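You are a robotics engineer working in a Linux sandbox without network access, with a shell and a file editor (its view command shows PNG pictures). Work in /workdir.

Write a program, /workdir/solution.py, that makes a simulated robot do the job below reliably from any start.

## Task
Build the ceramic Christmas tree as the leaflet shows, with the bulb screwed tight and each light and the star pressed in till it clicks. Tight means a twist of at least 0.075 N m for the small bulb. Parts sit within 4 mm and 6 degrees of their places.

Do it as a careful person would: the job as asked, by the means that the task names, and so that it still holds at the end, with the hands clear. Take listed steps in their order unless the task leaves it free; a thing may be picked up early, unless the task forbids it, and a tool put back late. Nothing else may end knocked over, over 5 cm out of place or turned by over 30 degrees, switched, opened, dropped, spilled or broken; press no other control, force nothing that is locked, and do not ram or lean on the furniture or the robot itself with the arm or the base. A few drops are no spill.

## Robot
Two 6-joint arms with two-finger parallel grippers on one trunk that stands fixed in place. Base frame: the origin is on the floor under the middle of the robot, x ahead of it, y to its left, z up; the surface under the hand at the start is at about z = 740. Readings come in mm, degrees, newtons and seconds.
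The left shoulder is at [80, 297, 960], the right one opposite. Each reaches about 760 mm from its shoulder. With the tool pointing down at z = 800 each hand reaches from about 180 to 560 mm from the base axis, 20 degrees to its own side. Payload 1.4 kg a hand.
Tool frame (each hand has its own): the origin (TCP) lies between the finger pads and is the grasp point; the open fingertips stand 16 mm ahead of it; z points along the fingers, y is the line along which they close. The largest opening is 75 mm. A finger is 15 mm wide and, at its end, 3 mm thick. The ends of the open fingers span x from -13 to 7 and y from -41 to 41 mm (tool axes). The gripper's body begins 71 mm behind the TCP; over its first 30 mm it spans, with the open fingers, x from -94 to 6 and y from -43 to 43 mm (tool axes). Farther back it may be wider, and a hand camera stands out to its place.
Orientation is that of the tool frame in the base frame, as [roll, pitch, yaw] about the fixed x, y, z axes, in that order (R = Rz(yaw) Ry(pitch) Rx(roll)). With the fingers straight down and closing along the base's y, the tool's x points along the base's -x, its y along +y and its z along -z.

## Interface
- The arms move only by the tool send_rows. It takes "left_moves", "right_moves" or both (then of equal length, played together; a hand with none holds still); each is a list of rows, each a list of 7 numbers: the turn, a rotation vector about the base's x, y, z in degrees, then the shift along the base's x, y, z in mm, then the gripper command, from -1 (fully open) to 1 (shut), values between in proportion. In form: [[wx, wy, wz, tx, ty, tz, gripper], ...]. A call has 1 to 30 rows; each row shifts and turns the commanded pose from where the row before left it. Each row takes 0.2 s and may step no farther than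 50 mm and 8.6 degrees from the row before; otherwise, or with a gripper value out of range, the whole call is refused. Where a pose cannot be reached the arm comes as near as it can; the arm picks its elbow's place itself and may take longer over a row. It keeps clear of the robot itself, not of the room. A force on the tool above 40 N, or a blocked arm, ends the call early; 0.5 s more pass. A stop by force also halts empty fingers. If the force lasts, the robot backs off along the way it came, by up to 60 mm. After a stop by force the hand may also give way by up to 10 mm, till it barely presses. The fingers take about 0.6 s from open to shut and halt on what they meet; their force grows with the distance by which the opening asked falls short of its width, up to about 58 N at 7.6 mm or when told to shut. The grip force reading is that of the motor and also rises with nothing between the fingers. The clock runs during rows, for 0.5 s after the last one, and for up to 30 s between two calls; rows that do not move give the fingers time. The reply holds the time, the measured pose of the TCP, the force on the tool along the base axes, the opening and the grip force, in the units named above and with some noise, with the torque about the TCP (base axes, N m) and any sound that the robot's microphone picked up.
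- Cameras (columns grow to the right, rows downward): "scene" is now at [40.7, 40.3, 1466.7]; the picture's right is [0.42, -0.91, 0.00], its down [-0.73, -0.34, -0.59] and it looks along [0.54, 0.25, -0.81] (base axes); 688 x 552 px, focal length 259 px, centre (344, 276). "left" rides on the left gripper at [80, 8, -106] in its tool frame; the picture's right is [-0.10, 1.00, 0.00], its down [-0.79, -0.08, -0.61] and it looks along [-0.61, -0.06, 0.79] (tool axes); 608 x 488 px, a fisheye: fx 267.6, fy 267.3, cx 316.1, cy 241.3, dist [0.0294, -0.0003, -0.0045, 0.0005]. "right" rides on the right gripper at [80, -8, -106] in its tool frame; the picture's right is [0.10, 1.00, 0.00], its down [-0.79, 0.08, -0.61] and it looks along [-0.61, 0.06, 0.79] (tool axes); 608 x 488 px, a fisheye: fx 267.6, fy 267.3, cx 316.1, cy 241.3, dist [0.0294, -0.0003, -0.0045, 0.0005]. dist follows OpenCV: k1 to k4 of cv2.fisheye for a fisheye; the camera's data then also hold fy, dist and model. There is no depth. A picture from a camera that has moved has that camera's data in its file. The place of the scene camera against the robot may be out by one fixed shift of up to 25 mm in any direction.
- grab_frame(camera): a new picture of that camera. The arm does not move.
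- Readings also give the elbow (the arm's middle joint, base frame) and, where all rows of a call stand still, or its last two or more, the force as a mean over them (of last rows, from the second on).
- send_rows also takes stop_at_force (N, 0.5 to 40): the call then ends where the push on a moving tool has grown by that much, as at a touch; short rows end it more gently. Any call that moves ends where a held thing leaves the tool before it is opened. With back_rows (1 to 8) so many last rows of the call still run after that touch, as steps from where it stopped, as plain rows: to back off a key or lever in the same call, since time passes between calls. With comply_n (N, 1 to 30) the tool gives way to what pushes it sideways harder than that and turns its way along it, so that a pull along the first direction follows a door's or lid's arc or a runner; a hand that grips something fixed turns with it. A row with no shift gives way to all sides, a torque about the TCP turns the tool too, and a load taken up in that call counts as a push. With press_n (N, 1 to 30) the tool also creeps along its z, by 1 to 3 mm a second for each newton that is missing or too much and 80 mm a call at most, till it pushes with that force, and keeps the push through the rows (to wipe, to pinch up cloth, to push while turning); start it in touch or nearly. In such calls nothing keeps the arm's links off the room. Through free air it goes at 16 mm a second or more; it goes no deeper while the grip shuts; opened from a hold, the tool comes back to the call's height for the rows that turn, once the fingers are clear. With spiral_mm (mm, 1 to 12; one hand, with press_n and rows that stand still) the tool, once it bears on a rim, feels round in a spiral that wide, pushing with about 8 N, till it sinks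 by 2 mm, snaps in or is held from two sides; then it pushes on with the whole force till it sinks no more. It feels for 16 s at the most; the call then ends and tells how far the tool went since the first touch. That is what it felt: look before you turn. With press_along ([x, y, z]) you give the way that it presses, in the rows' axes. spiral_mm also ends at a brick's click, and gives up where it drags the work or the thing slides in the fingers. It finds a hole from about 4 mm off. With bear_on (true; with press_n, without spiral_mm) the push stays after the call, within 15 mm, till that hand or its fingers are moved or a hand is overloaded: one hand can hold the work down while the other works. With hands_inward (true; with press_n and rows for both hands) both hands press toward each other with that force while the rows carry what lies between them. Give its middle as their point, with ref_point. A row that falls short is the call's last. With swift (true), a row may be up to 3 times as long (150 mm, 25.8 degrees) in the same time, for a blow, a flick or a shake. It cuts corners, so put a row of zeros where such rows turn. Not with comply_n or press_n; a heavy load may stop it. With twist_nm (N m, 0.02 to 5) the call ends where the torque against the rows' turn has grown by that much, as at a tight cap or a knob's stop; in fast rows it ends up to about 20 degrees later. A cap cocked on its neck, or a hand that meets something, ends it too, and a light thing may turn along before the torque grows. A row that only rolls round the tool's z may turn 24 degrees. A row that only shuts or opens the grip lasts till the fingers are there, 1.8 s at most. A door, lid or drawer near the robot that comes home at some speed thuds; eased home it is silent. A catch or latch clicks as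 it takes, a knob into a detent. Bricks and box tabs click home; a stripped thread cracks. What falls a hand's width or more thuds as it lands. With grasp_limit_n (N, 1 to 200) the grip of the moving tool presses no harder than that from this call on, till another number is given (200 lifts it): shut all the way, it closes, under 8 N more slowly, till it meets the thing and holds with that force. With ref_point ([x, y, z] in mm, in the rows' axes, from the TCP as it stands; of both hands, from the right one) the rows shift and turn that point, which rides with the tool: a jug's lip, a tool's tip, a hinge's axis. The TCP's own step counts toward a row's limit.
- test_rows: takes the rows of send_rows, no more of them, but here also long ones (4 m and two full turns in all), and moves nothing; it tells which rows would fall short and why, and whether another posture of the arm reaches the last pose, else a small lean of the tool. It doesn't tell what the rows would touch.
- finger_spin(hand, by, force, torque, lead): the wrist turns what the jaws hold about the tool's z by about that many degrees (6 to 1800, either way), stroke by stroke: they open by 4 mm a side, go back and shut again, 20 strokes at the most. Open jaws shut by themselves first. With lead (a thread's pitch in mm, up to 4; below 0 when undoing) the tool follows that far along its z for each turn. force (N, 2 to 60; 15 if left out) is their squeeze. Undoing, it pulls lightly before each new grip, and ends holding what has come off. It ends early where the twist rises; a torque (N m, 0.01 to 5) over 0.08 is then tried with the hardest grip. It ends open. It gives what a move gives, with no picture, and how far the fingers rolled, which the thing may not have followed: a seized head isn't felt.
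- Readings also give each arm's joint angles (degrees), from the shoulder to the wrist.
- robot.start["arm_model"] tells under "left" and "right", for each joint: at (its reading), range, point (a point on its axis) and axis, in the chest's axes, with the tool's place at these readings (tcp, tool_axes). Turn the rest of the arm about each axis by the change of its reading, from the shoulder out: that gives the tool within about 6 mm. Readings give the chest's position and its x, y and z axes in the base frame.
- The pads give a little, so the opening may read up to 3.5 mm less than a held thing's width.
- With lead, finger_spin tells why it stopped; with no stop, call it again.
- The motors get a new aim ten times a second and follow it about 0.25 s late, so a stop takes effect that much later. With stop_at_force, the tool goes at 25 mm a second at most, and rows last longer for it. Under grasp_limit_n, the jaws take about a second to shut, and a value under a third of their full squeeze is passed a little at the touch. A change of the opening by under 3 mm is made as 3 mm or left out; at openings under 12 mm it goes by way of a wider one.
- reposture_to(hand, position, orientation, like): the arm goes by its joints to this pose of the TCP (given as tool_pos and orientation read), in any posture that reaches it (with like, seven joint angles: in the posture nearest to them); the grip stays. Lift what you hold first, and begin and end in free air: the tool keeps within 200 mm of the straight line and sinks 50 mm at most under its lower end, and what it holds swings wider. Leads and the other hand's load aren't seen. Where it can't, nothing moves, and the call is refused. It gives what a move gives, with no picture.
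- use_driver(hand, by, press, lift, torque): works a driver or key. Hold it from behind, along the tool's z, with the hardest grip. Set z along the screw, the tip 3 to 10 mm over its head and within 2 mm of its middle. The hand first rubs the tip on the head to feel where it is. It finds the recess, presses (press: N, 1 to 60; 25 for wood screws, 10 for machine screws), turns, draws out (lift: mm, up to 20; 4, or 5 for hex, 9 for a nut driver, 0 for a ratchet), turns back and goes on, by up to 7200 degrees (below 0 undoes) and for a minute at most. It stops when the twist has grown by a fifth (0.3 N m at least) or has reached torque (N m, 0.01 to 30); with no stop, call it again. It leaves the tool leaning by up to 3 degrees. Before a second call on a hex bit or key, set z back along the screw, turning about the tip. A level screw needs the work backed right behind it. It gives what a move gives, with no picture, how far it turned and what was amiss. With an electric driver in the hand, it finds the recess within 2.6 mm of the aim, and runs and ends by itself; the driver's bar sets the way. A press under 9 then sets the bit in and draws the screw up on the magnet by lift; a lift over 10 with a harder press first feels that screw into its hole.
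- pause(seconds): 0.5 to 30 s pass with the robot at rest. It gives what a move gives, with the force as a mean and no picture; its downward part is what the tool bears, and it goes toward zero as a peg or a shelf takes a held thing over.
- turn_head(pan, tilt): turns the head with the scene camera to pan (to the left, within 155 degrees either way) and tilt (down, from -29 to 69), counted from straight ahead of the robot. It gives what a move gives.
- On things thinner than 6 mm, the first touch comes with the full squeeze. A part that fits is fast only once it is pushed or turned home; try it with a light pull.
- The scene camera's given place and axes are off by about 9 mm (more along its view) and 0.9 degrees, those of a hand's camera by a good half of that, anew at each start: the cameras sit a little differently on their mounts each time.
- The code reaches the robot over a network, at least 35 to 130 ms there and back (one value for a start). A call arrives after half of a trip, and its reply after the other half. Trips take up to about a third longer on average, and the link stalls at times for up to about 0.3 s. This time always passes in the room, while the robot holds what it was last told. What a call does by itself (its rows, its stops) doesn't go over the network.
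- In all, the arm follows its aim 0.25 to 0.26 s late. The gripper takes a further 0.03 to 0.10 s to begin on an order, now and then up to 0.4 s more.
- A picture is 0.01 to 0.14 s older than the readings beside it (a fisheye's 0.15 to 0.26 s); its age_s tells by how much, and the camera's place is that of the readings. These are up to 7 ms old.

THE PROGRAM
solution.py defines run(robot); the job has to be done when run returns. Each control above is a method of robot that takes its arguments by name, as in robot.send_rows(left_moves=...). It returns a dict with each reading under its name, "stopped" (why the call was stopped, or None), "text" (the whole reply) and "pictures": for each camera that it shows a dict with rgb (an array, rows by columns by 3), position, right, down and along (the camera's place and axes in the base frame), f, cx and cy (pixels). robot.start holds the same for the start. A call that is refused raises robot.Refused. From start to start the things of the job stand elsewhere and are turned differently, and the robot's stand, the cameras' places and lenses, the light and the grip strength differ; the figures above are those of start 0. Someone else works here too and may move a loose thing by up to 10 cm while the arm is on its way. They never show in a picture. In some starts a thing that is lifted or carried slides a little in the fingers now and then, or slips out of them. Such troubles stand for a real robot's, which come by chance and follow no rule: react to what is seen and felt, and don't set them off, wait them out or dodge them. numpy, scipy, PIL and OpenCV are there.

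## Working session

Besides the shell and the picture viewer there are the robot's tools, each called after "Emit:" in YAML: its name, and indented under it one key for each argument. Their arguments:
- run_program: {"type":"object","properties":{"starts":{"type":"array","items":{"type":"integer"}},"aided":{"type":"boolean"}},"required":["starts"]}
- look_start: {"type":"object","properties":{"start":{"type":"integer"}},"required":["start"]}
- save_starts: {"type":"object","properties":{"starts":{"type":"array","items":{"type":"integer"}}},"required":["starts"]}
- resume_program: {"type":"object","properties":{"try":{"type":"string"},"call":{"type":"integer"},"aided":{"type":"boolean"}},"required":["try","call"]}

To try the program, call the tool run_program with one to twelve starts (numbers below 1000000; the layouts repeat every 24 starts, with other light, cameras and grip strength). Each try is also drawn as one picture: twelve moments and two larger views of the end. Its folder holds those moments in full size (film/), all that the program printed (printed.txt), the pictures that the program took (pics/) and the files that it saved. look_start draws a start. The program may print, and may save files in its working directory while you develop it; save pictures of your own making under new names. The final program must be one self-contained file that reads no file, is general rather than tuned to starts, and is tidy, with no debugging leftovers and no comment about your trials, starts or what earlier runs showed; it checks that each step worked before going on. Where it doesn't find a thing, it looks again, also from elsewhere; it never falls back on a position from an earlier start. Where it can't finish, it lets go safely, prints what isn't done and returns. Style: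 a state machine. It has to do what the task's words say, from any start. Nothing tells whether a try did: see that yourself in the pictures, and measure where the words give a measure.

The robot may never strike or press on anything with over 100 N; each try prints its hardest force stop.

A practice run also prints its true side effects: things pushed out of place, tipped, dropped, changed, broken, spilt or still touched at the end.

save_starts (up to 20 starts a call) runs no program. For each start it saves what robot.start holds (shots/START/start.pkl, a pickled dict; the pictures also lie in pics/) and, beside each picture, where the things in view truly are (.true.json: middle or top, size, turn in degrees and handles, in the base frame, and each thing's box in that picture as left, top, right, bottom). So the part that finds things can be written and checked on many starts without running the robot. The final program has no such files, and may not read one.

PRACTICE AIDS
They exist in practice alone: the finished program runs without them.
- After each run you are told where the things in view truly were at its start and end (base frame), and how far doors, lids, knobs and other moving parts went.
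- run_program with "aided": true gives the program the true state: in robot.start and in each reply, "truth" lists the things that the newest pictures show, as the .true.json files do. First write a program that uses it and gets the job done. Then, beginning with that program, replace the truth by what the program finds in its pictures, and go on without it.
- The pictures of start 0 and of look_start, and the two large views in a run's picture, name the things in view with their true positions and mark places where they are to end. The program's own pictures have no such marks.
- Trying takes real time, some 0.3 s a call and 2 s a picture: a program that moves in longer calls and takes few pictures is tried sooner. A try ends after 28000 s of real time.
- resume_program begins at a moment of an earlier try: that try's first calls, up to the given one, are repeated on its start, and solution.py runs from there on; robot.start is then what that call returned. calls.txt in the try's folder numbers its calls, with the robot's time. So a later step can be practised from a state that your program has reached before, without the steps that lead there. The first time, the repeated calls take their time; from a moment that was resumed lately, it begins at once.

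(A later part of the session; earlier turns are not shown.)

Emit:
run_program:
  starts: [248,249,250,251,252,253,254,255,256,257,266]
  aided: false

```text
start 248: the program ran to its end; ended at 2440 s after 1345 calls; force stops 0; side effects: none; picture: runs/053_start248/film.png
truly, at the start (base frame, mm): tree base middle [572.0, 138.0, 763.0], turned 90.0 degrees; large tree tier middle [474.0, 408.0, 776.0], turned -29.0 degrees; middle tree tier middle [385.0, 588.0, 773.0], turned -44.0 degrees; small tree tier middle [729.0, 563.0, 781.0], turned 101.0 degrees; small bulb middle [309.0, -131.0, 751.0], turned -109.0 degrees; red peg light middle [414.0, 240.0, 746.0], turned -54.0 degrees; red peg light middle [299.0, -252.0, 746.0], turned -78.0 degrees; red peg light middle [341.0, -185.0, 746.0], turned 131.0 degrees; red peg light middle [609.0, -104.0, 746.0], turned -163.0 degrees; red peg light middle [289.0, 126.0, 746.0], turned 79.0 degrees; red peg light middle [286.0, -43.0, 746.0], turned 136.0 degrees; yellow peg light middle [452.0, 124.0, 746.0], turned -1.0 degrees; yellow peg light middle [291.0, 77.0, 746.0], turned 174.0 degrees; yellow peg light middle [345.0, 222.0, 746.0], turned 54.0 degrees; yellow peg light middle [599.0, -17.0, 746.0], turned 90.0 degrees; yellow peg light middle [384.0, 163.0, 746.0], turned 15.0 degrees
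truly, at the end (base frame, mm): tree base middle [477.0, 185.0, 763.0], turned 90.0 degrees; large tree tier middle [477.0, 186.0, 811.0], turned -21.0 degrees; middle tree tier middle [480.0, 180.0, 866.0], turned -69.0 degrees; small tree tier middle [478.0, 185.0, 926.0], turned 128.0 degrees; red peg light middle [545.0, 241.0, 808.0], turned 47.0 degrees; red peg light middle [408.0, 130.0, 808.0], turned 160.0 degrees; red peg light middle [395.0, 217.0, 808.0], turned 165.0 degrees; red peg light middle [463.0, 273.0, 808.0], turned 127.0 degrees; yellow peg light middle [427.0, 144.0, 866.0], turned -114.0 degrees; yellow peg light middle [494.0, 250.0, 866.0], turned 82.0 degrees; yellow peg light middle [422.0, 221.0, 866.0], turned 143.0 degrees; yellow peg light middle [544.0, 190.0, 866.0], turned 13.0 degrees; blue peg light middle [450.0, 221.0, 918.0], turned -117.0 degrees; blue peg light middle [505.0, 150.0, 918.0], turned -23.0 degrees; blue peg light middle [442.0, 157.0, 918.0], turned -134.0 degrees; blue peg light middle [513.0, 213.0, 918.0], turned 65.0 degrees
stack: the left arm was stopped: stopped in row 6 (left hand): the held thing left the tool; the commanded pose is now the measured one
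stack: the left arm was stopped: stopped in row 6 (left hand): the held thing left the tool; the commanded pose is now the measured one
light: the red light is not well in the fingers
present: the right arm was stopped: stopped in row 15 (right hand): the held thing left the tool; the commanded pose is now the measured one
stack: the left arm was stopped: stopped in row 7 (left hand): the held thing left the tool; the commanded pose is now the measured one
light: the right arm was stopped: stopped in row 7 (right hand): the held thing left the tool; the commanded pose is now the measured one
present: the left arm was stopped: stopped in row 12 (left hand): the held thing left the tool; the commanded pose is now the measured one
The tree is built.

start 249: the program ran to its end; ended at 2086 s after 1112 calls; force stops 0; side effects: none; picture: runs/053_start249/film.png
truly, at the start (base frame, mm): tree base middle [494.0, 106.0, 763.0], turned 90.0 degrees; large tree tier middle [520.0, 315.0, 776.0], turned -30.0 degrees; middle tree tier middle [426.0, 439.0, 773.0], turned -54.0 degrees; small tree tier middle [675.0, 534.0, 781.0], turned 17.0 degrees; red peg light middle [319.0, -276.0, 746.0], turned 105.0 degrees; red peg light middle [562.0, -353.0, 746.0], turned 167.0 degrees; red peg light middle [316.0, -169.0, 746.0], turned -84.0 degrees; red peg light middle [318.0, 19.0, 746.0], turned 93.0 degrees; red peg light middle [611.0, -93.0, 746.0], turned 41.0 degrees; red peg light middle [419.0, -3.0, 746.0], turned -38.0 degrees; yellow peg light middle [651.0, -190.0, 746.0], turned 3.0 degrees; yellow peg light middle [334.0, -214.0, 746.0], turned 65.0 degrees; yellow peg light middle [325.0, -94.0, 746.0], turned -169.0 degrees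; yellow peg light middle [344.0, -340.0, 746.0], turned -22.0 degrees; yellow peg light middle [567.0, -190.0, 746.0], turned 144.0 degrees; blue peg light middle [636.0, 8.0, 746.0], turned 102.0 degrees
truly, at the end (base frame, mm): tree base middle [469.0, 117.0, 763.0], turned 80.0 degrees; large tree tier middle [468.0, 118.0, 811.0], turned -24.0 degrees; middle tree tier middle [471.0, 111.0, 866.0], turned -71.0 degrees; small tree tier middle [468.0, 117.0, 926.0], turned 34.0 degrees; red peg light middle [477.0, 30.0, 808.0], turned -88.0 degrees; red peg light middle [388.0, 154.0, 808.0], turned 170.0 degrees; red peg light middle [459.0, 205.0, 808.0], turned 110.0 degrees; red peg light middle [539.0, 169.0, 808.0], turned 29.0 degrees; red peg light middle [396.0, 66.0, 808.0], turned 166.0 degrees; yellow peg light middle [415.0, 155.0, 866.0], turned 135.0 degrees; yellow peg light middle [416.0, 78.0, 866.0], turned -132.0 degrees; yellow peg light middle [488.0, 180.0, 866.0], turned 65.0 degrees; yellow peg light middle [490.0, 55.0, 866.0], turned -63.0 degrees; yellow peg light middle [535.0, 118.0, 866.0], turned -164.0 degrees; blue peg light middle [443.0, 154.0, 918.0], turned 87.0 degrees; blue peg light middle [506.0, 142.0, 918.0], turned -47.0 degrees
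clear: the blue light is not well in the fingers
light: the yellow light does not click
The tree is built.

start 250: the program ran to its end; ended at 1969 s after 998 calls; force stops 0; side effects: none; picture: runs/053_start250/film.png
truly, at the start (base frame, mm): tree base middle [398.0, 202.0, 763.0], turned 2.0 degrees; large tree tier middle [449.0, 450.0, 776.0], turned -29.0 degrees; middle tree tier middle [334.0, 543.0, 773.0], turned -36.0 degrees; small tree tier middle [676.0, 687.0, 781.0], turned -117.0 degrees; small bulb middle [287.0, 84.0, 751.0], turned 148.0 degrees; red peg light middle [486.0, -234.0, 746.0], turned -116.0 degrees; red peg light middle [482.0, 75.0, 746.0], turned -164.0 degrees; red peg light middle [502.0, 171.0, 746.0], turned -95.0 degrees; red peg light middle [550.0, 232.0, 746.0], turned -8.0 degrees; red peg light middle [379.0, -274.0, 746.0], turned 124.0 degrees; red peg light middle [538.0, -19.0, 746.0], turned -58.0 degrees; yellow peg light middle [633.0, -60.0, 746.0], turned 70.0 degrees; yellow peg light middle [238.0, -114.0, 746.0], turned -24.0 degrees; yellow peg light middle [245.0, -184.0, 746.0], turned -121.0 degrees; yellow peg light middle [556.0, 167.0, 746.0], turned -59.0 degrees; yellow peg light middle [264.0, 3.0, 746.0], turned -66.0 degrees
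truly, at the end (base frame, mm): tree base middle [398.0, 201.0, 763.0], turned 1.0 degrees; large tree tier middle [397.0, 201.0, 811.0], turned -3.0 degrees; middle tree tier middle [401.0, 197.0, 866.0], turned -52.0 degrees; small tree tier middle [397.0, 201.0, 926.0], turned -125.0 degrees; red peg light middle [437.0, 123.0, 808.0], turned -53.0 degrees; red peg light middle [309.0, 205.0, 808.0], turned 167.0 degrees; red peg light middle [349.0, 127.0, 808.0], turned -119.0 degrees; red peg light middle [444.0, 275.0, 808.0], turned 60.0 degrees; red peg light middle [356.0, 280.0, 808.0], turned 163.0 degrees; yellow peg light middle [334.0, 220.0, 866.0], turned -161.0 degrees; yellow peg light middle [459.0, 225.0, 866.0], turned 18.0 degrees; yellow peg light middle [395.0, 268.0, 866.0], turned 140.0 degrees; yellow peg light middle [361.0, 147.0, 866.0], turned 175.0 degrees; yellow peg light middle [438.0, 150.0, 866.0], turned -54.0 degrees; blue peg light middle [372.0, 164.0, 918.0], turned -165.0 degrees; blue peg light middle [423.0, 238.0, 918.0], turned 48.0 degrees
set_bulb: the bulb is not well in the fingers
present: the left arm was stopped: stopped in row 16 (left hand): the held thing left the tool; the commanded pose is now the measured one
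The tree is built.

start 251: the program ran to its end; ended at 2008 s after 1055 calls; force stops 0; side effects: none; picture: runs/053_start251/film.png
truly, at the start (base frame, mm): tree base middle [412.0, 139.0, 763.0], turned -168.0 degrees; large tree tier middle [482.0, 360.0, 776.0], turned -29.0 degrees; middle tree tier middle [337.0, 530.0, 773.0], turned -48.0 degrees; small tree tier middle [529.0, 586.0, 781.0], turned -54.0 degrees; small bulb middle [532.0, -179.0, 751.0], turned -141.0 degrees; red peg light middle [267.0, -110.0, 746.0], turned 109.0 degrees; red peg light middle [288.0, 263.0, 746.0], turned -94.0 degrees; red peg light middle [414.0, -347.0, 746.0], turned -55.0 degrees; red peg light middle [542.0, -7.0, 746.0], turned 74.0 degrees; red peg light middle [248.0, -11.0, 746.0], turned 77.0 degrees; red peg light middle [541.0, 50.0, 746.0], turned -164.0 degrees; yellow peg light middle [593.0, 119.0, 746.0], turned 60.0 degrees; yellow peg light middle [271.0, -208.0, 746.0], turned 54.0 degrees; yellow peg light middle [293.0, -53.0, 746.0], turned -96.0 degrees; yellow peg light middle [372.0, -250.0, 746.0], turned -34.0 degrees; yellow peg light middle [430.0, 18.0, 746.0], turned -60.0 degrees
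truly, at the end (base frame, mm): tree base middle [413.0, 139.0, 763.0], turned -171.0 degrees; large tree tier middle [412.0, 140.0, 811.0], turned -19.0 degrees; middle tree tier middle [416.0, 135.0, 866.0], turned -66.0 degrees; small tree tier middle [414.0, 141.0, 926.0], turned -50.0 degrees; red peg light middle [346.0, 83.0, 808.0], turned -129.0 degrees; red peg light middle [329.0, 169.0, 808.0], turned 174.0 degrees; red peg light middle [395.0, 227.0, 808.0], turned 124.0 degrees; red peg light middle [479.0, 198.0, 808.0], turned 52.0 degrees; yellow peg light middle [356.0, 174.0, 867.0], turned 158.0 degrees; yellow peg light middle [440.0, 81.0, 866.0], turned -65.0 degrees; yellow peg light middle [364.0, 97.0, 866.0], turned -93.0 degrees; yellow peg light middle [479.0, 148.0, 866.0], turned 9.0 degrees; yellow peg light middle [426.0, 206.0, 866.0], turned 126.0 degrees; blue peg light middle [448.0, 170.0, 918.0], turned 66.0 degrees; blue peg light middle [380.0, 112.0, 918.0], turned -72.0 degrees; blue peg light middle [443.0, 107.0, 918.0], turned -47.0 degrees
choose: the base is not to be seen
stack: the left arm was stopped: stopped in row 6 (left hand): the held thing left the tool; the commanded pose is now the measured one
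present: the yellow light lies otherwise than was thought
present: the yellow light lies otherwise than was thought
light: the yellow light hangs askew in the fingers
The tree is built.

start 252: the program ran to its end; ended at 1855 s after 971 calls; force stops 0; side effects: none; picture: runs/053_start252/film.png
truly, at the start (base frame, mm): tree base middle [539.0, 193.0, 763.0], turned 165.0 degrees; large tree tier middle [518.0, 399.0, 776.0], turned -13.0 degrees; middle tree tier middle [431.0, 566.0, 773.0], turned -28.0 degrees; small tree tier middle [627.0, 640.0, 781.0], turned 30.0 degrees; small bulb middle [397.0, -216.0, 751.0], turned -15.0 degrees; red peg light middle [649.0, -184.0, 746.0], turned -76.0 degrees; red peg light middle [467.0, 60.0, 746.0], turned -129.0 degrees; red peg light middle [315.0, -129.0, 746.0], turned 53.0 degrees; red peg light middle [622.0, 20.0, 746.0], turned 166.0 degrees; red peg light middle [303.0, -67.0, 746.0], turned 140.0 degrees; red peg light middle [308.0, 198.0, 746.0], turned -126.0 degrees; yellow peg light middle [318.0, 332.0, 746.0], turned 103.0 degrees; yellow peg light middle [397.0, 236.0, 746.0], turned 112.0 degrees; yellow peg light middle [328.0, 130.0, 746.0], turned 7.0 degrees; yellow peg light middle [588.0, 67.0, 746.0], turned -144.0 degrees; yellow peg light middle [296.0, -9.0, 746.0], turned -78.0 degrees
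truly, at the end (base frame, mm): tree base middle [476.0, 175.0, 763.0], turned 137.0 degrees; large tree tier middle [475.0, 176.0, 811.0], turned -12.0 degrees; middle tree tier middle [479.0, 171.0, 866.0], turned -62.0 degrees; small tree tier middle [475.0, 175.0, 926.0], turned 47.0 degrees; red peg light middle [448.0, 260.0, 808.0], turned 122.0 degrees; red peg light middle [415.0, 112.0, 808.0], turned -142.0 degrees; red peg light middle [534.0, 241.0, 808.0], turned 47.0 degrees; red peg light middle [389.0, 195.0, 808.0], turned 144.0 degrees; yellow peg light middle [484.0, 241.0, 866.0], turned 106.0 degrees; yellow peg light middle [541.0, 188.0, 866.0], turned -34.0 degrees; yellow peg light middle [416.0, 205.0, 866.0], turned 144.0 degrees; yellow peg light middle [430.0, 128.0, 866.0], turned -141.0 degrees; yellow peg light middle [507.0, 118.0, 866.0], turned -63.0 degrees; blue peg light middle [442.0, 206.0, 918.0], turned 133.0 degrees; blue peg light middle [506.0, 208.0, 918.0], turned 44.0 degrees; blue peg light middle [508.0, 145.0, 918.0], turned -39.0 degrees
The tree is built.

start 253: the program ran to its end; ended at 2857 s after 1554 calls; force stops 0; side effects: none; picture: runs/053_start253/film.png
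truly, at the start (base frame, mm): tree base middle [516.0, 288.0, 763.0], turned -88.0 degrees; large tree tier middle [584.0, 467.0, 776.0], turned 179.0 degrees; middle tree tier middle [357.0, 680.0, 773.0], turned 14.0 degrees; small tree tier middle [543.0, 719.0, 781.0], turned 118.0 degrees; small bulb middle [516.0, 140.0, 751.0], turned -178.0 degrees; red peg light middle [319.0, 179.0, 746.0], turned 126.0 degrees; red peg light middle [377.0, 172.0, 746.0], turned 98.0 degrees; red peg light middle [623.0, 152.0, 746.0], turned -98.0 degrees; red peg light middle [626.0, 67.0, 746.0], turned 10.0 degrees; red peg light middle [376.0, 121.0, 746.0], turned -169.0 degrees; red peg light middle [316.0, -74.0, 746.0], turned 16.0 degrees; yellow peg light middle [617.0, -190.0, 746.0], turned 168.0 degrees; yellow peg light middle [360.0, -195.0, 746.0], turned 117.0 degrees; yellow peg light middle [427.0, 173.0, 746.0], turned 53.0 degrees; yellow peg light middle [649.0, -142.0, 746.0], turned -41.0 degrees; yellow peg light middle [556.0, -166.0, 746.0], turned -97.0 degrees
truly, at the end (base frame, mm): tree base middle [448.0, 216.0, 763.0], turned -105.0 degrees; large tree tier middle [447.0, 216.0, 811.0], turned 173.0 degrees; middle tree tier middle [452.0, 219.0, 866.0], turned 17.0 degrees; small tree tier middle [445.0, 218.0, 926.0], turned -127.0 degrees; red peg light middle [394.0, 146.0, 808.0], turned -153.0 degrees; red peg light middle [481.0, 135.0, 808.0], turned -97.0 degrees; red peg light middle [534.0, 206.0, 808.0], turned 20.0 degrees; red peg light middle [413.0, 298.0, 808.0], turned 127.0 degrees; red peg light middle [360.0, 227.0, 808.0], turned 148.0 degrees; yellow peg light middle [407.0, 164.0, 866.0], turned -98.0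 degrees; yellow peg light middle [447.0, 283.0, 866.0], turned 87.0 degrees; yellow peg light middle [384.0, 239.0, 866.0], turned -175.0 degrees; yellow peg light middle [484.0, 164.0, 866.0], turned -53.0 degrees; blue peg light middle [472.0, 254.0, 918.0], turned -150.0 degrees; blue peg light middle [783.0, -12.0, 746.0], turned -21.0 degrees; blue peg light middle [409.0, 245.0, 918.0], turned 151.0 degrees
clear: the bulb lies otherwise than was thought
clear: the blue light is not well in the fingers
present: the left arm was stopped: stopped in row 12 (left hand): the held thing left the tool; the commanded pose is now the measured one
light: the right arm was stopped: stopped in row 14 (right hand): the held thing left the tool; the commanded pose is now the measured one
present: no blue light lies so that it can be taken
present: no blue light lies so that it can be taken
present: no blue light lies so that it can be taken
present: no blue light lies so that it can be taken
present: no blue light lies so that it can be taken
present: no blue light lies so that it can be taken
present: no blue light lies so that it can be taken
present: no blue light lies so that it can be taken
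present: no blue light lies so that it can be taken
present: no blue light lies so that it can be taken
present: no blue light lies so that it can be taken
present: no blue light lies so that it can be taken
present: no blue light lies so that it can be taken
present: no blue light lies so that it can be taken
present: no blue light lies so that it can be taken
present: no blue light lies so that it can be taken
present: no blue light lies so that it can be taken
Not done: 1 of the blue lights, the star

start 254: the program ran to its end; ended at 1965 s after 1026 calls; force stops 0; side effects: none; picture: runs/053_start254/film.png
truly, at the start (base frame, mm): tree base middle [437.0, 229.0, 763.0], turned 20.0 degrees; large tree tier middle [530.0, 476.0, 776.0], turned -22.0 degrees; middle tree tier middle [434.0, 659.0, 773.0], turned -49.0 degrees; small tree tier middle [666.0, 704.0, 781.0], turned -97.0 degrees; small bulb middle [307.0, -158.0, 751.0], turned -149.0 degrees; red peg light middle [659.0, 168.0, 746.0], turned 131.0 degrees; red peg light middle [517.0, -186.0, 746.0], turned -64.0 degrees; red peg light middle [590.0, 210.0, 746.0], turned -107.0 degrees; red peg light middle [574.0, 114.0, 746.0], turned 46.0 degrees; red peg light middle [437.0, 103.0, 746.0], turned -49.0 degrees; red peg light middle [636.0, 52.0, 746.0], turned 146.0 degrees; yellow peg light middle [656.0, 109.0, 746.0], turned -60.0 degrees; yellow peg light middle [303.0, 38.0, 746.0], turned 31.0 degrees; yellow peg light middle [336.0, -11.0, 746.0], turned -177.0 degrees; yellow peg light middle [318.0, -91.0, 746.0], turned 107.0 degrees; yellow peg light middle [700.0, 40.0, 746.0], turned 31.0 degrees
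truly, at the end (base frame, mm): tree base middle [439.0, 230.0, 763.0], turned 17.0 degrees; large tree tier middle [438.0, 230.0, 811.0], turned -4.0 degrees; middle tree tier middle [442.0, 226.0, 866.0], turned -52.0 degrees; small tree tier middle [438.0, 231.0, 926.0], turned -37.0 degrees; red peg light middle [350.0, 237.0, 808.0], turned 144.0 degrees; red peg light middle [388.0, 158.0, 808.0], turned 11.0 degrees; red peg light middle [476.0, 151.0, 808.0], turned -38.0 degrees; red peg light middle [487.0, 303.0, 808.0], turned 48.0 degrees; red peg light middle [400.0, 310.0, 808.0], turned 108.0 degrees; yellow peg light middle [500.0, 254.0, 866.0], turned -26.0 degrees; yellow peg light middle [375.0, 250.0, 866.0], turned 153.0 degrees; yellow peg light middle [436.0, 297.0, 866.0], turned 63.0 degrees; yellow peg light middle [479.0, 179.0, 866.0], turned -51.0 degrees; yellow peg light middle [401.0, 177.0, 866.0], turned 102.0 degrees; blue peg light middle [402.0, 257.0, 918.0], turned -174.0 degrees; blue peg light middle [465.0, 267.0, 918.0], turned 49.0 degrees
clear: the yellow light lies otherwise than was thought
clear: the yellow light is not well in the fingers
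clear: the yellow light is not well in the fingers
present: the red light lies otherwise than was thought
The tree is built.

start 255: the program ran to its end; ended at 2374 s after 1174 calls; force stops 0; side effects: none; picture: runs/053_start255/film.png
truly, at the start (base frame, mm): tree base middle [550.0, 150.0, 763.0], turned -90.0 degrees; large tree tier middle [485.0, 375.0, 776.0], turned -17.0 degrees; middle tree tier middle [485.0, 569.0, 773.0], turned -25.0 degrees; small tree tier middle [658.0, 647.0, 781.0], turned 81.0 degrees; small bulb middle [355.0, -217.0, 751.0], turned 104.0 degrees; red peg light middle [739.0, -26.0, 746.0], turned 85.0 degrees; red peg light middle [590.0, -288.0, 746.0], turned 175.0 degrees; red peg light middle [395.0, -38.0, 746.0], turned 140.0 degrees; red peg light middle [465.0, -286.0, 746.0], turned -30.0 degrees; red peg light middle [371.0, -172.0, 746.0], turned -169.0 degrees; red peg light middle [401.0, 163.0, 746.0], turned -178.0 degrees; yellow peg light middle [400.0, 224.0, 746.0], turned -127.0 degrees; yellow peg light middle [346.0, -277.0, 746.0], turned -126.0 degrees; yellow peg light middle [428.0, 117.0, 746.0], turned 13.0 degrees; yellow peg light middle [378.0, 55.0, 746.0], turned 14.0 degrees; yellow peg light middle [674.0, 5.0, 746.0], turned 52.0 degrees
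truly, at the end (base frame, mm): tree base middle [492.0, 169.0, 763.0], turned -111.0 degrees; large tree tier middle [491.0, 170.0, 811.0], turned -12.0 degrees; middle tree tier middle [497.0, 171.0, 866.0], turned 11.0 degrees; small tree tier middle [491.0, 168.0, 926.0], turned 136.0 degrees; red peg light middle [432.0, 105.0, 808.0], turned 10.0 degrees; red peg light middle [464.0, 254.0, 808.0], turned -62.0 degrees; red peg light middle [405.0, 188.0, 808.0], turned 178.0 degrees; red peg light middle [550.0, 235.0, 808.0], turned 62.0 degrees; red peg light middle [518.0, 86.0, 808.0], turned -38.0 degrees; yellow peg light middle [499.0, 235.0, 866.0], turned 39.0 degrees; yellow peg light middle [556.0, 182.0, 866.0], turned -23.0 degrees; yellow peg light middle [523.0, 112.0, 866.0], turned 9.0 degrees; yellow peg light middle [431.0, 197.0, 866.0], turned -151.0 degrees; yellow peg light middle [446.0, 121.0, 866.0], turned 74.0 degrees; blue peg light middle [460.0, 136.0, 918.0], turned -129.0 degrees; blue peg light middle [522.0, 201.0, 918.0], turned 89.0 degrees
clear: the blue light is not well in the fingers
clear: the blue light is not well in the fingers
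The tree is built.

start 256: the program ran to its end; ended at 2098 s after 1115 calls; force stops 0; side effects: none; picture: runs/053_start256/film.png
truly, at the start (base frame, mm): tree base middle [443.0, 216.0, 763.0], turned -89.0 degrees; large tree tier middle [543.0, 409.0, 776.0], turned 2.0 degrees; middle tree tier middle [333.0, 685.0, 773.0], turned 83.0 degrees; small tree tier middle [558.0, 602.0, 781.0], turned -41.0 degrees; small bulb middle [250.0, -96.0, 751.0], turned -76.0 degrees; red peg light middle [275.0, 348.0, 746.0], turned -174.0 degrees; red peg light middle [315.0, 165.0, 746.0], turned -25.0 degrees; red peg light middle [325.0, -255.0, 746.0], turned 76.0 degrees; red peg light middle [294.0, 76.0, 746.0], turned -121.0 degrees; red peg light middle [348.0, -205.0, 746.0], turned 179.0 degrees; red peg light middle [367.0, 84.0, 746.0], turned -115.0 degrees; yellow peg light middle [395.0, -277.0, 746.0], turned 126.0 degrees; yellow peg light middle [328.0, 243.0, 746.0], turned -76.0 degrees; yellow peg light middle [624.0, 17.0, 746.0], turned -58.0 degrees; yellow peg light middle [245.0, 122.0, 746.0], turned -85.0 degrees; yellow peg light middle [499.0, -252.0, 746.0], turned 179.0 degrees
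truly, at the end (base frame, mm): tree base middle [443.0, 216.0, 763.0], turned -89.0 degrees; large tree tier middle [442.0, 217.0, 811.0], turned 53.0 degrees; middle tree tier middle [443.0, 223.0, 866.0], turned 88.0 degrees; small tree tier middle [442.0, 215.0, 926.0], turned -38.0 degrees; red peg light middle [495.0, 287.0, 808.0], turned 86.0 degrees; red peg light middle [355.0, 227.0, 808.0], turned -146.0 degrees; red peg light middle [407.0, 297.0, 808.0], turned 138.0 degrees; red peg light middle [389.0, 146.0, 808.0], turned -98.0 degrees; yellow peg light middle [506.0, 234.0, 866.0], turned 13.0 degrees; yellow peg light middle [480.0, 162.0, 866.0], turned 23.0 degrees; yellow peg light middle [402.0, 164.0, 866.0], turned -159.0 degrees; yellow peg light middle [381.0, 239.0, 866.0], turned 152.0 degrees; yellow peg light middle [445.0, 282.0, 866.0], turned 83.0 degrees; blue peg light middle [478.0, 188.0, 918.0], turned -156.0 degrees; blue peg light middle [415.0, 180.0, 918.0], turned -144.0 degrees; blue peg light middle [470.0, 251.0, 918.0], turned 54.0 degrees
present: the yellow light is not well in the fingers
light: the right arm was stopped: stopped in row 11 (right hand): the held thing left the tool; the commanded pose is now the measured one
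The tree is built.

start 257: the program ran to its end; ended at 1973 s after 1041 calls; force stops 0; side effects: none; picture: runs/053_start257/film.png
truly, at the start (base frame, mm): tree base middle [480.0, 290.0, 763.0], turned -81.0 degrees; large tree tier middle [454.0, 522.0, 776.0], turned 8.0 degrees; middle tree tier middle [405.0, 735.0, 773.0], turned -117.0 degrees; small tree tier middle [657.0, 721.0, 781.0], turned -4.0 degrees; small bulb middle [283.0, -55.0, 751.0], turned 159.0 degrees; red peg light middle [615.0, 63.0, 746.0], turned 6.0 degrees; red peg light middle [460.0, -133.0, 746.0], turned 15.0 degrees; red peg light middle [665.0, 279.0, 746.0], turned -144.0 degrees; red peg light middle [302.0, 125.0, 746.0], turned 41.0 degrees; red peg light middle [660.0, -82.0, 746.0], turned 84.0 degrees; red peg light middle [353.0, 98.0, 746.0], turned 73.0 degrees; yellow peg light middle [302.0, 207.0, 746.0], turned -28.0 degrees; yellow peg light middle [314.0, 30.0, 746.0], turned -116.0 degrees; yellow peg light middle [587.0, 175.0, 746.0], turned 7.0 degrees; yellow peg light middle [676.0, 178.0, 746.0], turned 46.0 degrees; yellow peg light middle [593.0, -18.0, 746.0], turned -114.0 degrees
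truly, at the end (base frame, mm): tree base middle [422.0, 235.0, 763.0], turned -107.0 degrees; large tree tier middle [422.0, 236.0, 811.0], turned -5.0 degrees; middle tree tier middle [419.0, 232.0, 866.0], turned -126.0 degrees; small tree tier middle [422.0, 236.0, 926.0], turned 54.0 degrees; red peg light middle [334.0, 243.0, 808.0], turned -138.0 degrees; red peg light middle [472.0, 308.0, 808.0], turned 45.0 degrees; red peg light middle [372.0, 164.0, 808.0], turned -142.0 degrees; red peg light middle [384.0, 316.0, 808.0], turned 87.0 degrees; yellow peg light middle [486.0, 258.0, 866.0], turned 72.0 degrees; yellow peg light middle [360.0, 258.0, 866.0], turned 153.0 degrees; yellow peg light middle [384.0, 184.0, 866.0], turned -83.0 degrees; yellow peg light middle [423.0, 303.0, 866.0], turned 96.0 degrees; blue peg light middle [396.0, 200.0, 918.0], turned -109.0 degrees; blue peg light middle [459.0, 210.0, 918.0], turned -28.0 degrees; blue peg light middle [386.0, 263.0, 918.0], turned -172.0 degrees; blue peg light middle [449.0, 273.0, 918.0], turned -14.0 degrees
The tree is built.

start 266: the program ran to its end; ended at 2533 s after 1348 calls; force stops 0; side effects: none; picture: runs/053_start266/film.png
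truly, at the start (base frame, mm): tree base middle [592.0, 217.0, 763.0], turned -156.0 degrees; large tree tier middle [564.0, 472.0, 776.0], turned -49.0 degrees; middle tree tier middle [376.0, 618.0, 773.0], turned -38.0 degrees; small tree tier middle [687.0, 727.0, 781.0], turned 121.0 degrees; small bulb middle [301.0, -49.0, 751.0], turned -175.0 degrees; red peg light middle [629.0, -30.0, 746.0], turned -96.0 degrees; red peg light middle [424.0, 301.0, 746.0], turned -32.0 degrees; red peg light middle [376.0, 213.0, 746.0], turned 4.0 degrees; red peg light middle [319.0, -118.0, 746.0], turned -177.0 degrees; red peg light middle [358.0, -179.0, 746.0], turned -8.0 degrees; red peg light middle [453.0, -232.0, 746.0], turned 10.0 degrees; yellow peg light middle [345.0, 29.0, 746.0], turned -100.0 degrees; yellow peg light middle [448.0, 198.0, 746.0], turned 9.0 degrees; yellow peg light middle [309.0, 227.0, 746.0], turned 36.0 degrees; yellow peg light middle [640.0, 42.0, 746.0], turned 60.0 degrees; yellow peg light middle [580.0, -83.0, 746.0], turned 45.0 degrees
truly, at the end (base frame, mm): tree base middle [485.0, 197.0, 763.0], turned 162.0 degrees; large tree tier middle [487.0, 197.0, 811.0], turned -12.0 degrees; middle tree tier middle [491.0, 191.0, 866.0], turned -58.0 degrees; small tree tier middle [488.0, 196.0, 926.0], turned -130.0 degrees; red peg light middle [459.0, 281.0, 808.0], turned 171.0 degrees; red peg light middle [400.0, 215.0, 808.0], turned -175.0 degrees; red peg light middle [545.0, 263.0, 808.0], turned 76.0 degrees; red peg light middle [514.0, 114.0, 808.0], turned -73.0 degrees; red peg light middle [428.0, 132.0, 808.0], turned -122.0 degrees; yellow peg light middle [445.0, 146.0, 866.0], turned -145.0 degrees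; yellow peg light middle [551.0, 213.0, 866.0], turned 24.0 degrees; yellow peg light middle [426.0, 221.0, 866.0], turned -157.0 degrees; yellow peg light middle [523.0, 141.0, 866.0], turned -61.0 degrees; yellow peg light middle [492.0, 263.0, 866.0], turned 121.0 degrees; blue peg light middle [517.0, 230.0, 918.0], turned 144.0 degrees; blue peg light middle [454.0, 225.0, 918.0], turned 145.0 degrees
present: the blue light lies otherwise than was thought
present: the blue light lies farther off than was thought
present: no blue light lies so that it can be taken
present: no blue light lies so that it can be taken
present: the blue light lies otherwise than was thought
present: the blue light is not well in the fingers
present: the blue light is not well in the fingers
present: the blue light is not well in the fingers
present: the blue light lies otherwise than was thought
present: the blue light lies otherwise than was thought
present: the blue light lies otherwise than was thought
present: the blue light is not well in the fingers
present: the blue light is not well in the fingers
star: a pose lies out of the right arm's reach
The tree is built.
```

```bash
cd /workdir/dev; cat endview.py; python3 endview.py 053
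```

```text
import sys,glob,os,cv2,json,numpy as np
ims=[]
for d in sorted(glob.glob(f'/workdir/runs/{sys.argv[1]}_*')):
    f=max(glob.glob(d+'/pics/*_left.png'),key=lambda f:int(os.path.basename(f).split('_')[0]))
    im=cv2.imread(f); j=json.load(open(f[:-4]+'.json'))
    hsv=cv2.cvtColor(im,cv2.COLOR_BGR2HSV); m=((hsv[...,0]>100)&(hsv[...,0]<125)&(hsv[...,1]>130)&(hsv[...,2]>70))
    ys,xs=np.nonzero(m); cy,cx=int(np.median(ys)),int(np.median(xs))
    im=cv2.copyMakeBorder(im,200,200,200,200,0)[cy+200-110:cy+200+110,cx+200-105:cx+200+105]
    if j['down'][2]>0: im=im[::-1,::-1]
    im=cv2.resize(np.ascontiguousarray(im),None,fx=2,fy=2,interpolation=cv2.INTER_CUBIC); cv2.putText(im,d[-3:],(5,20),0,.7,(0,0,255),2); ims.append(im)
ims+=[np.zeros_like(ims[0])]*(-len(ims)%4)
cv2.imwrite('/tmp/m.png',np.vstack([np.hstack(ims[i:i+4]) for i in range(0,len(ims),4)]))
```

View /tmp/m.png

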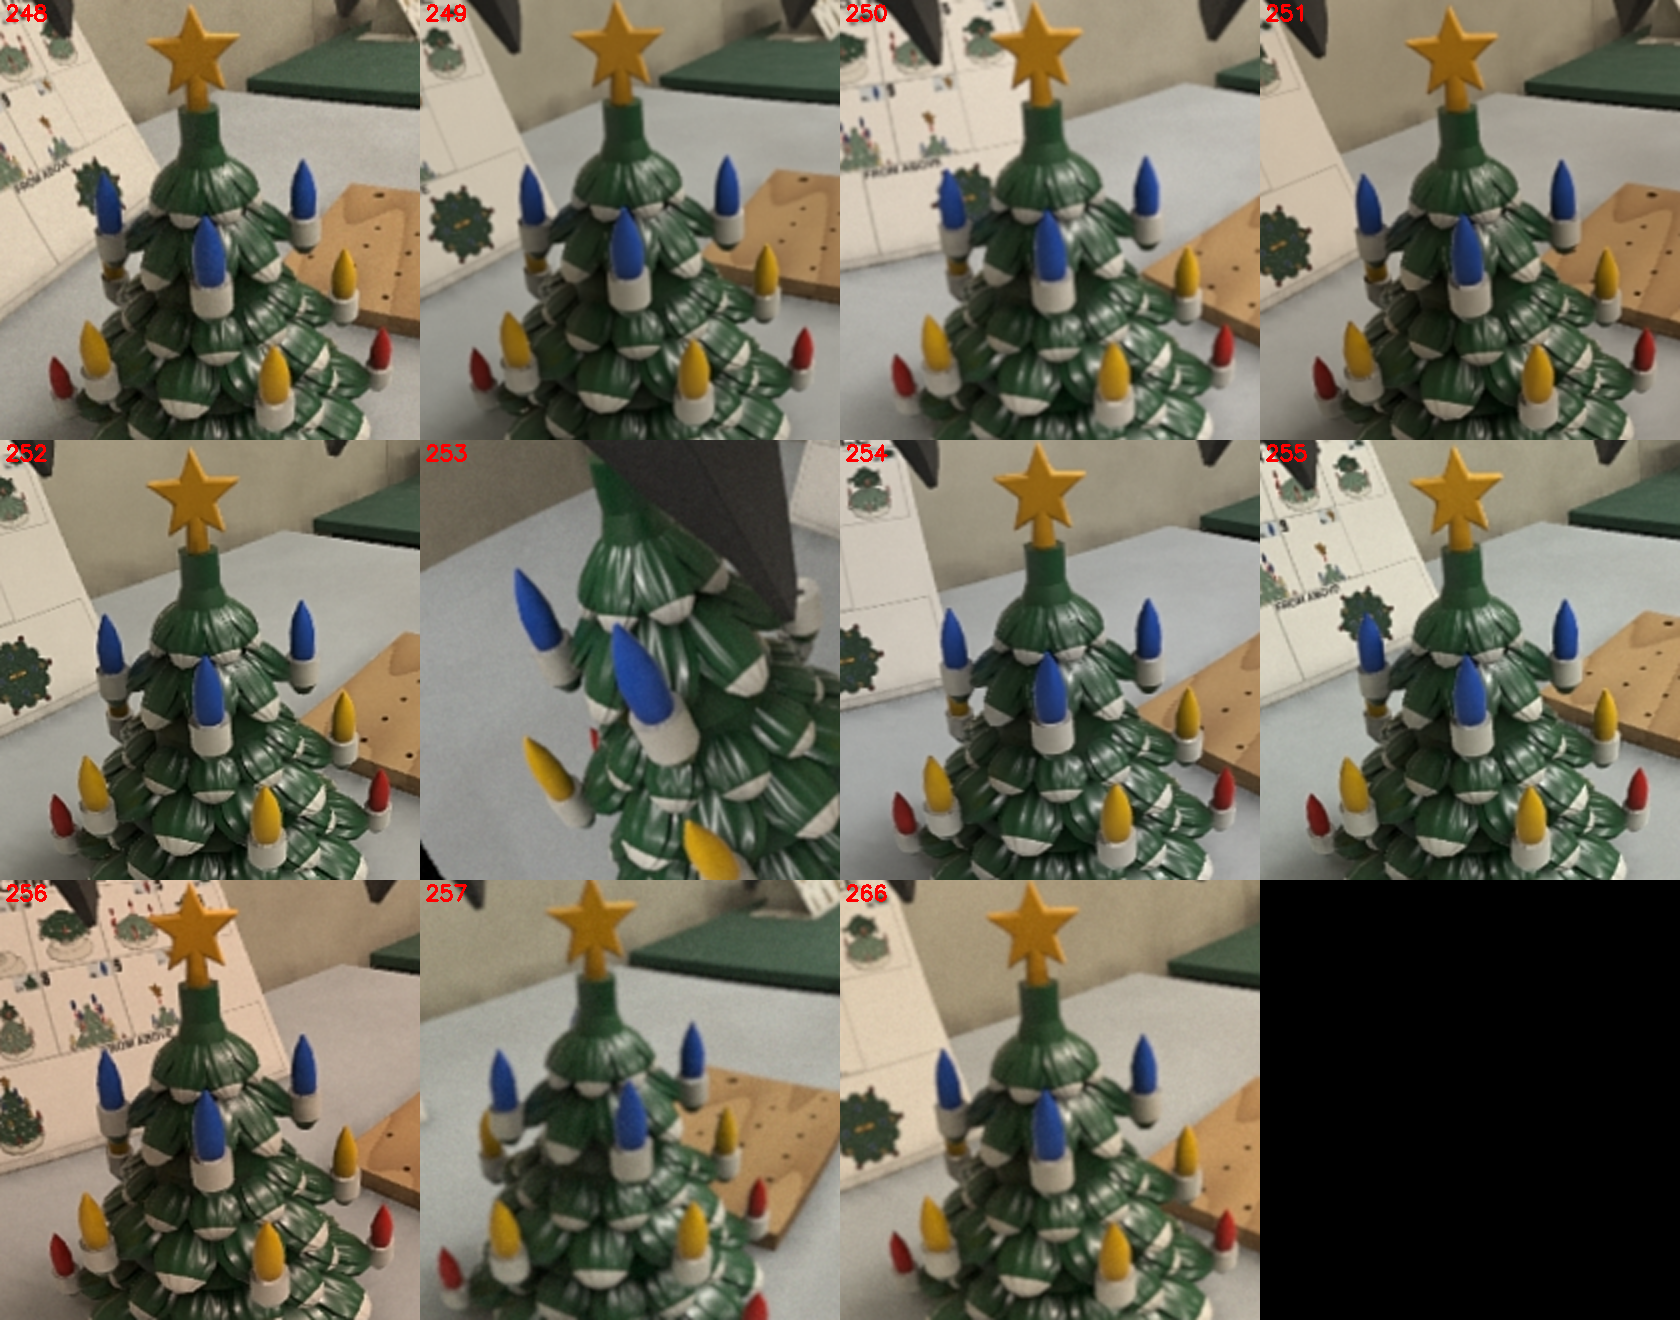

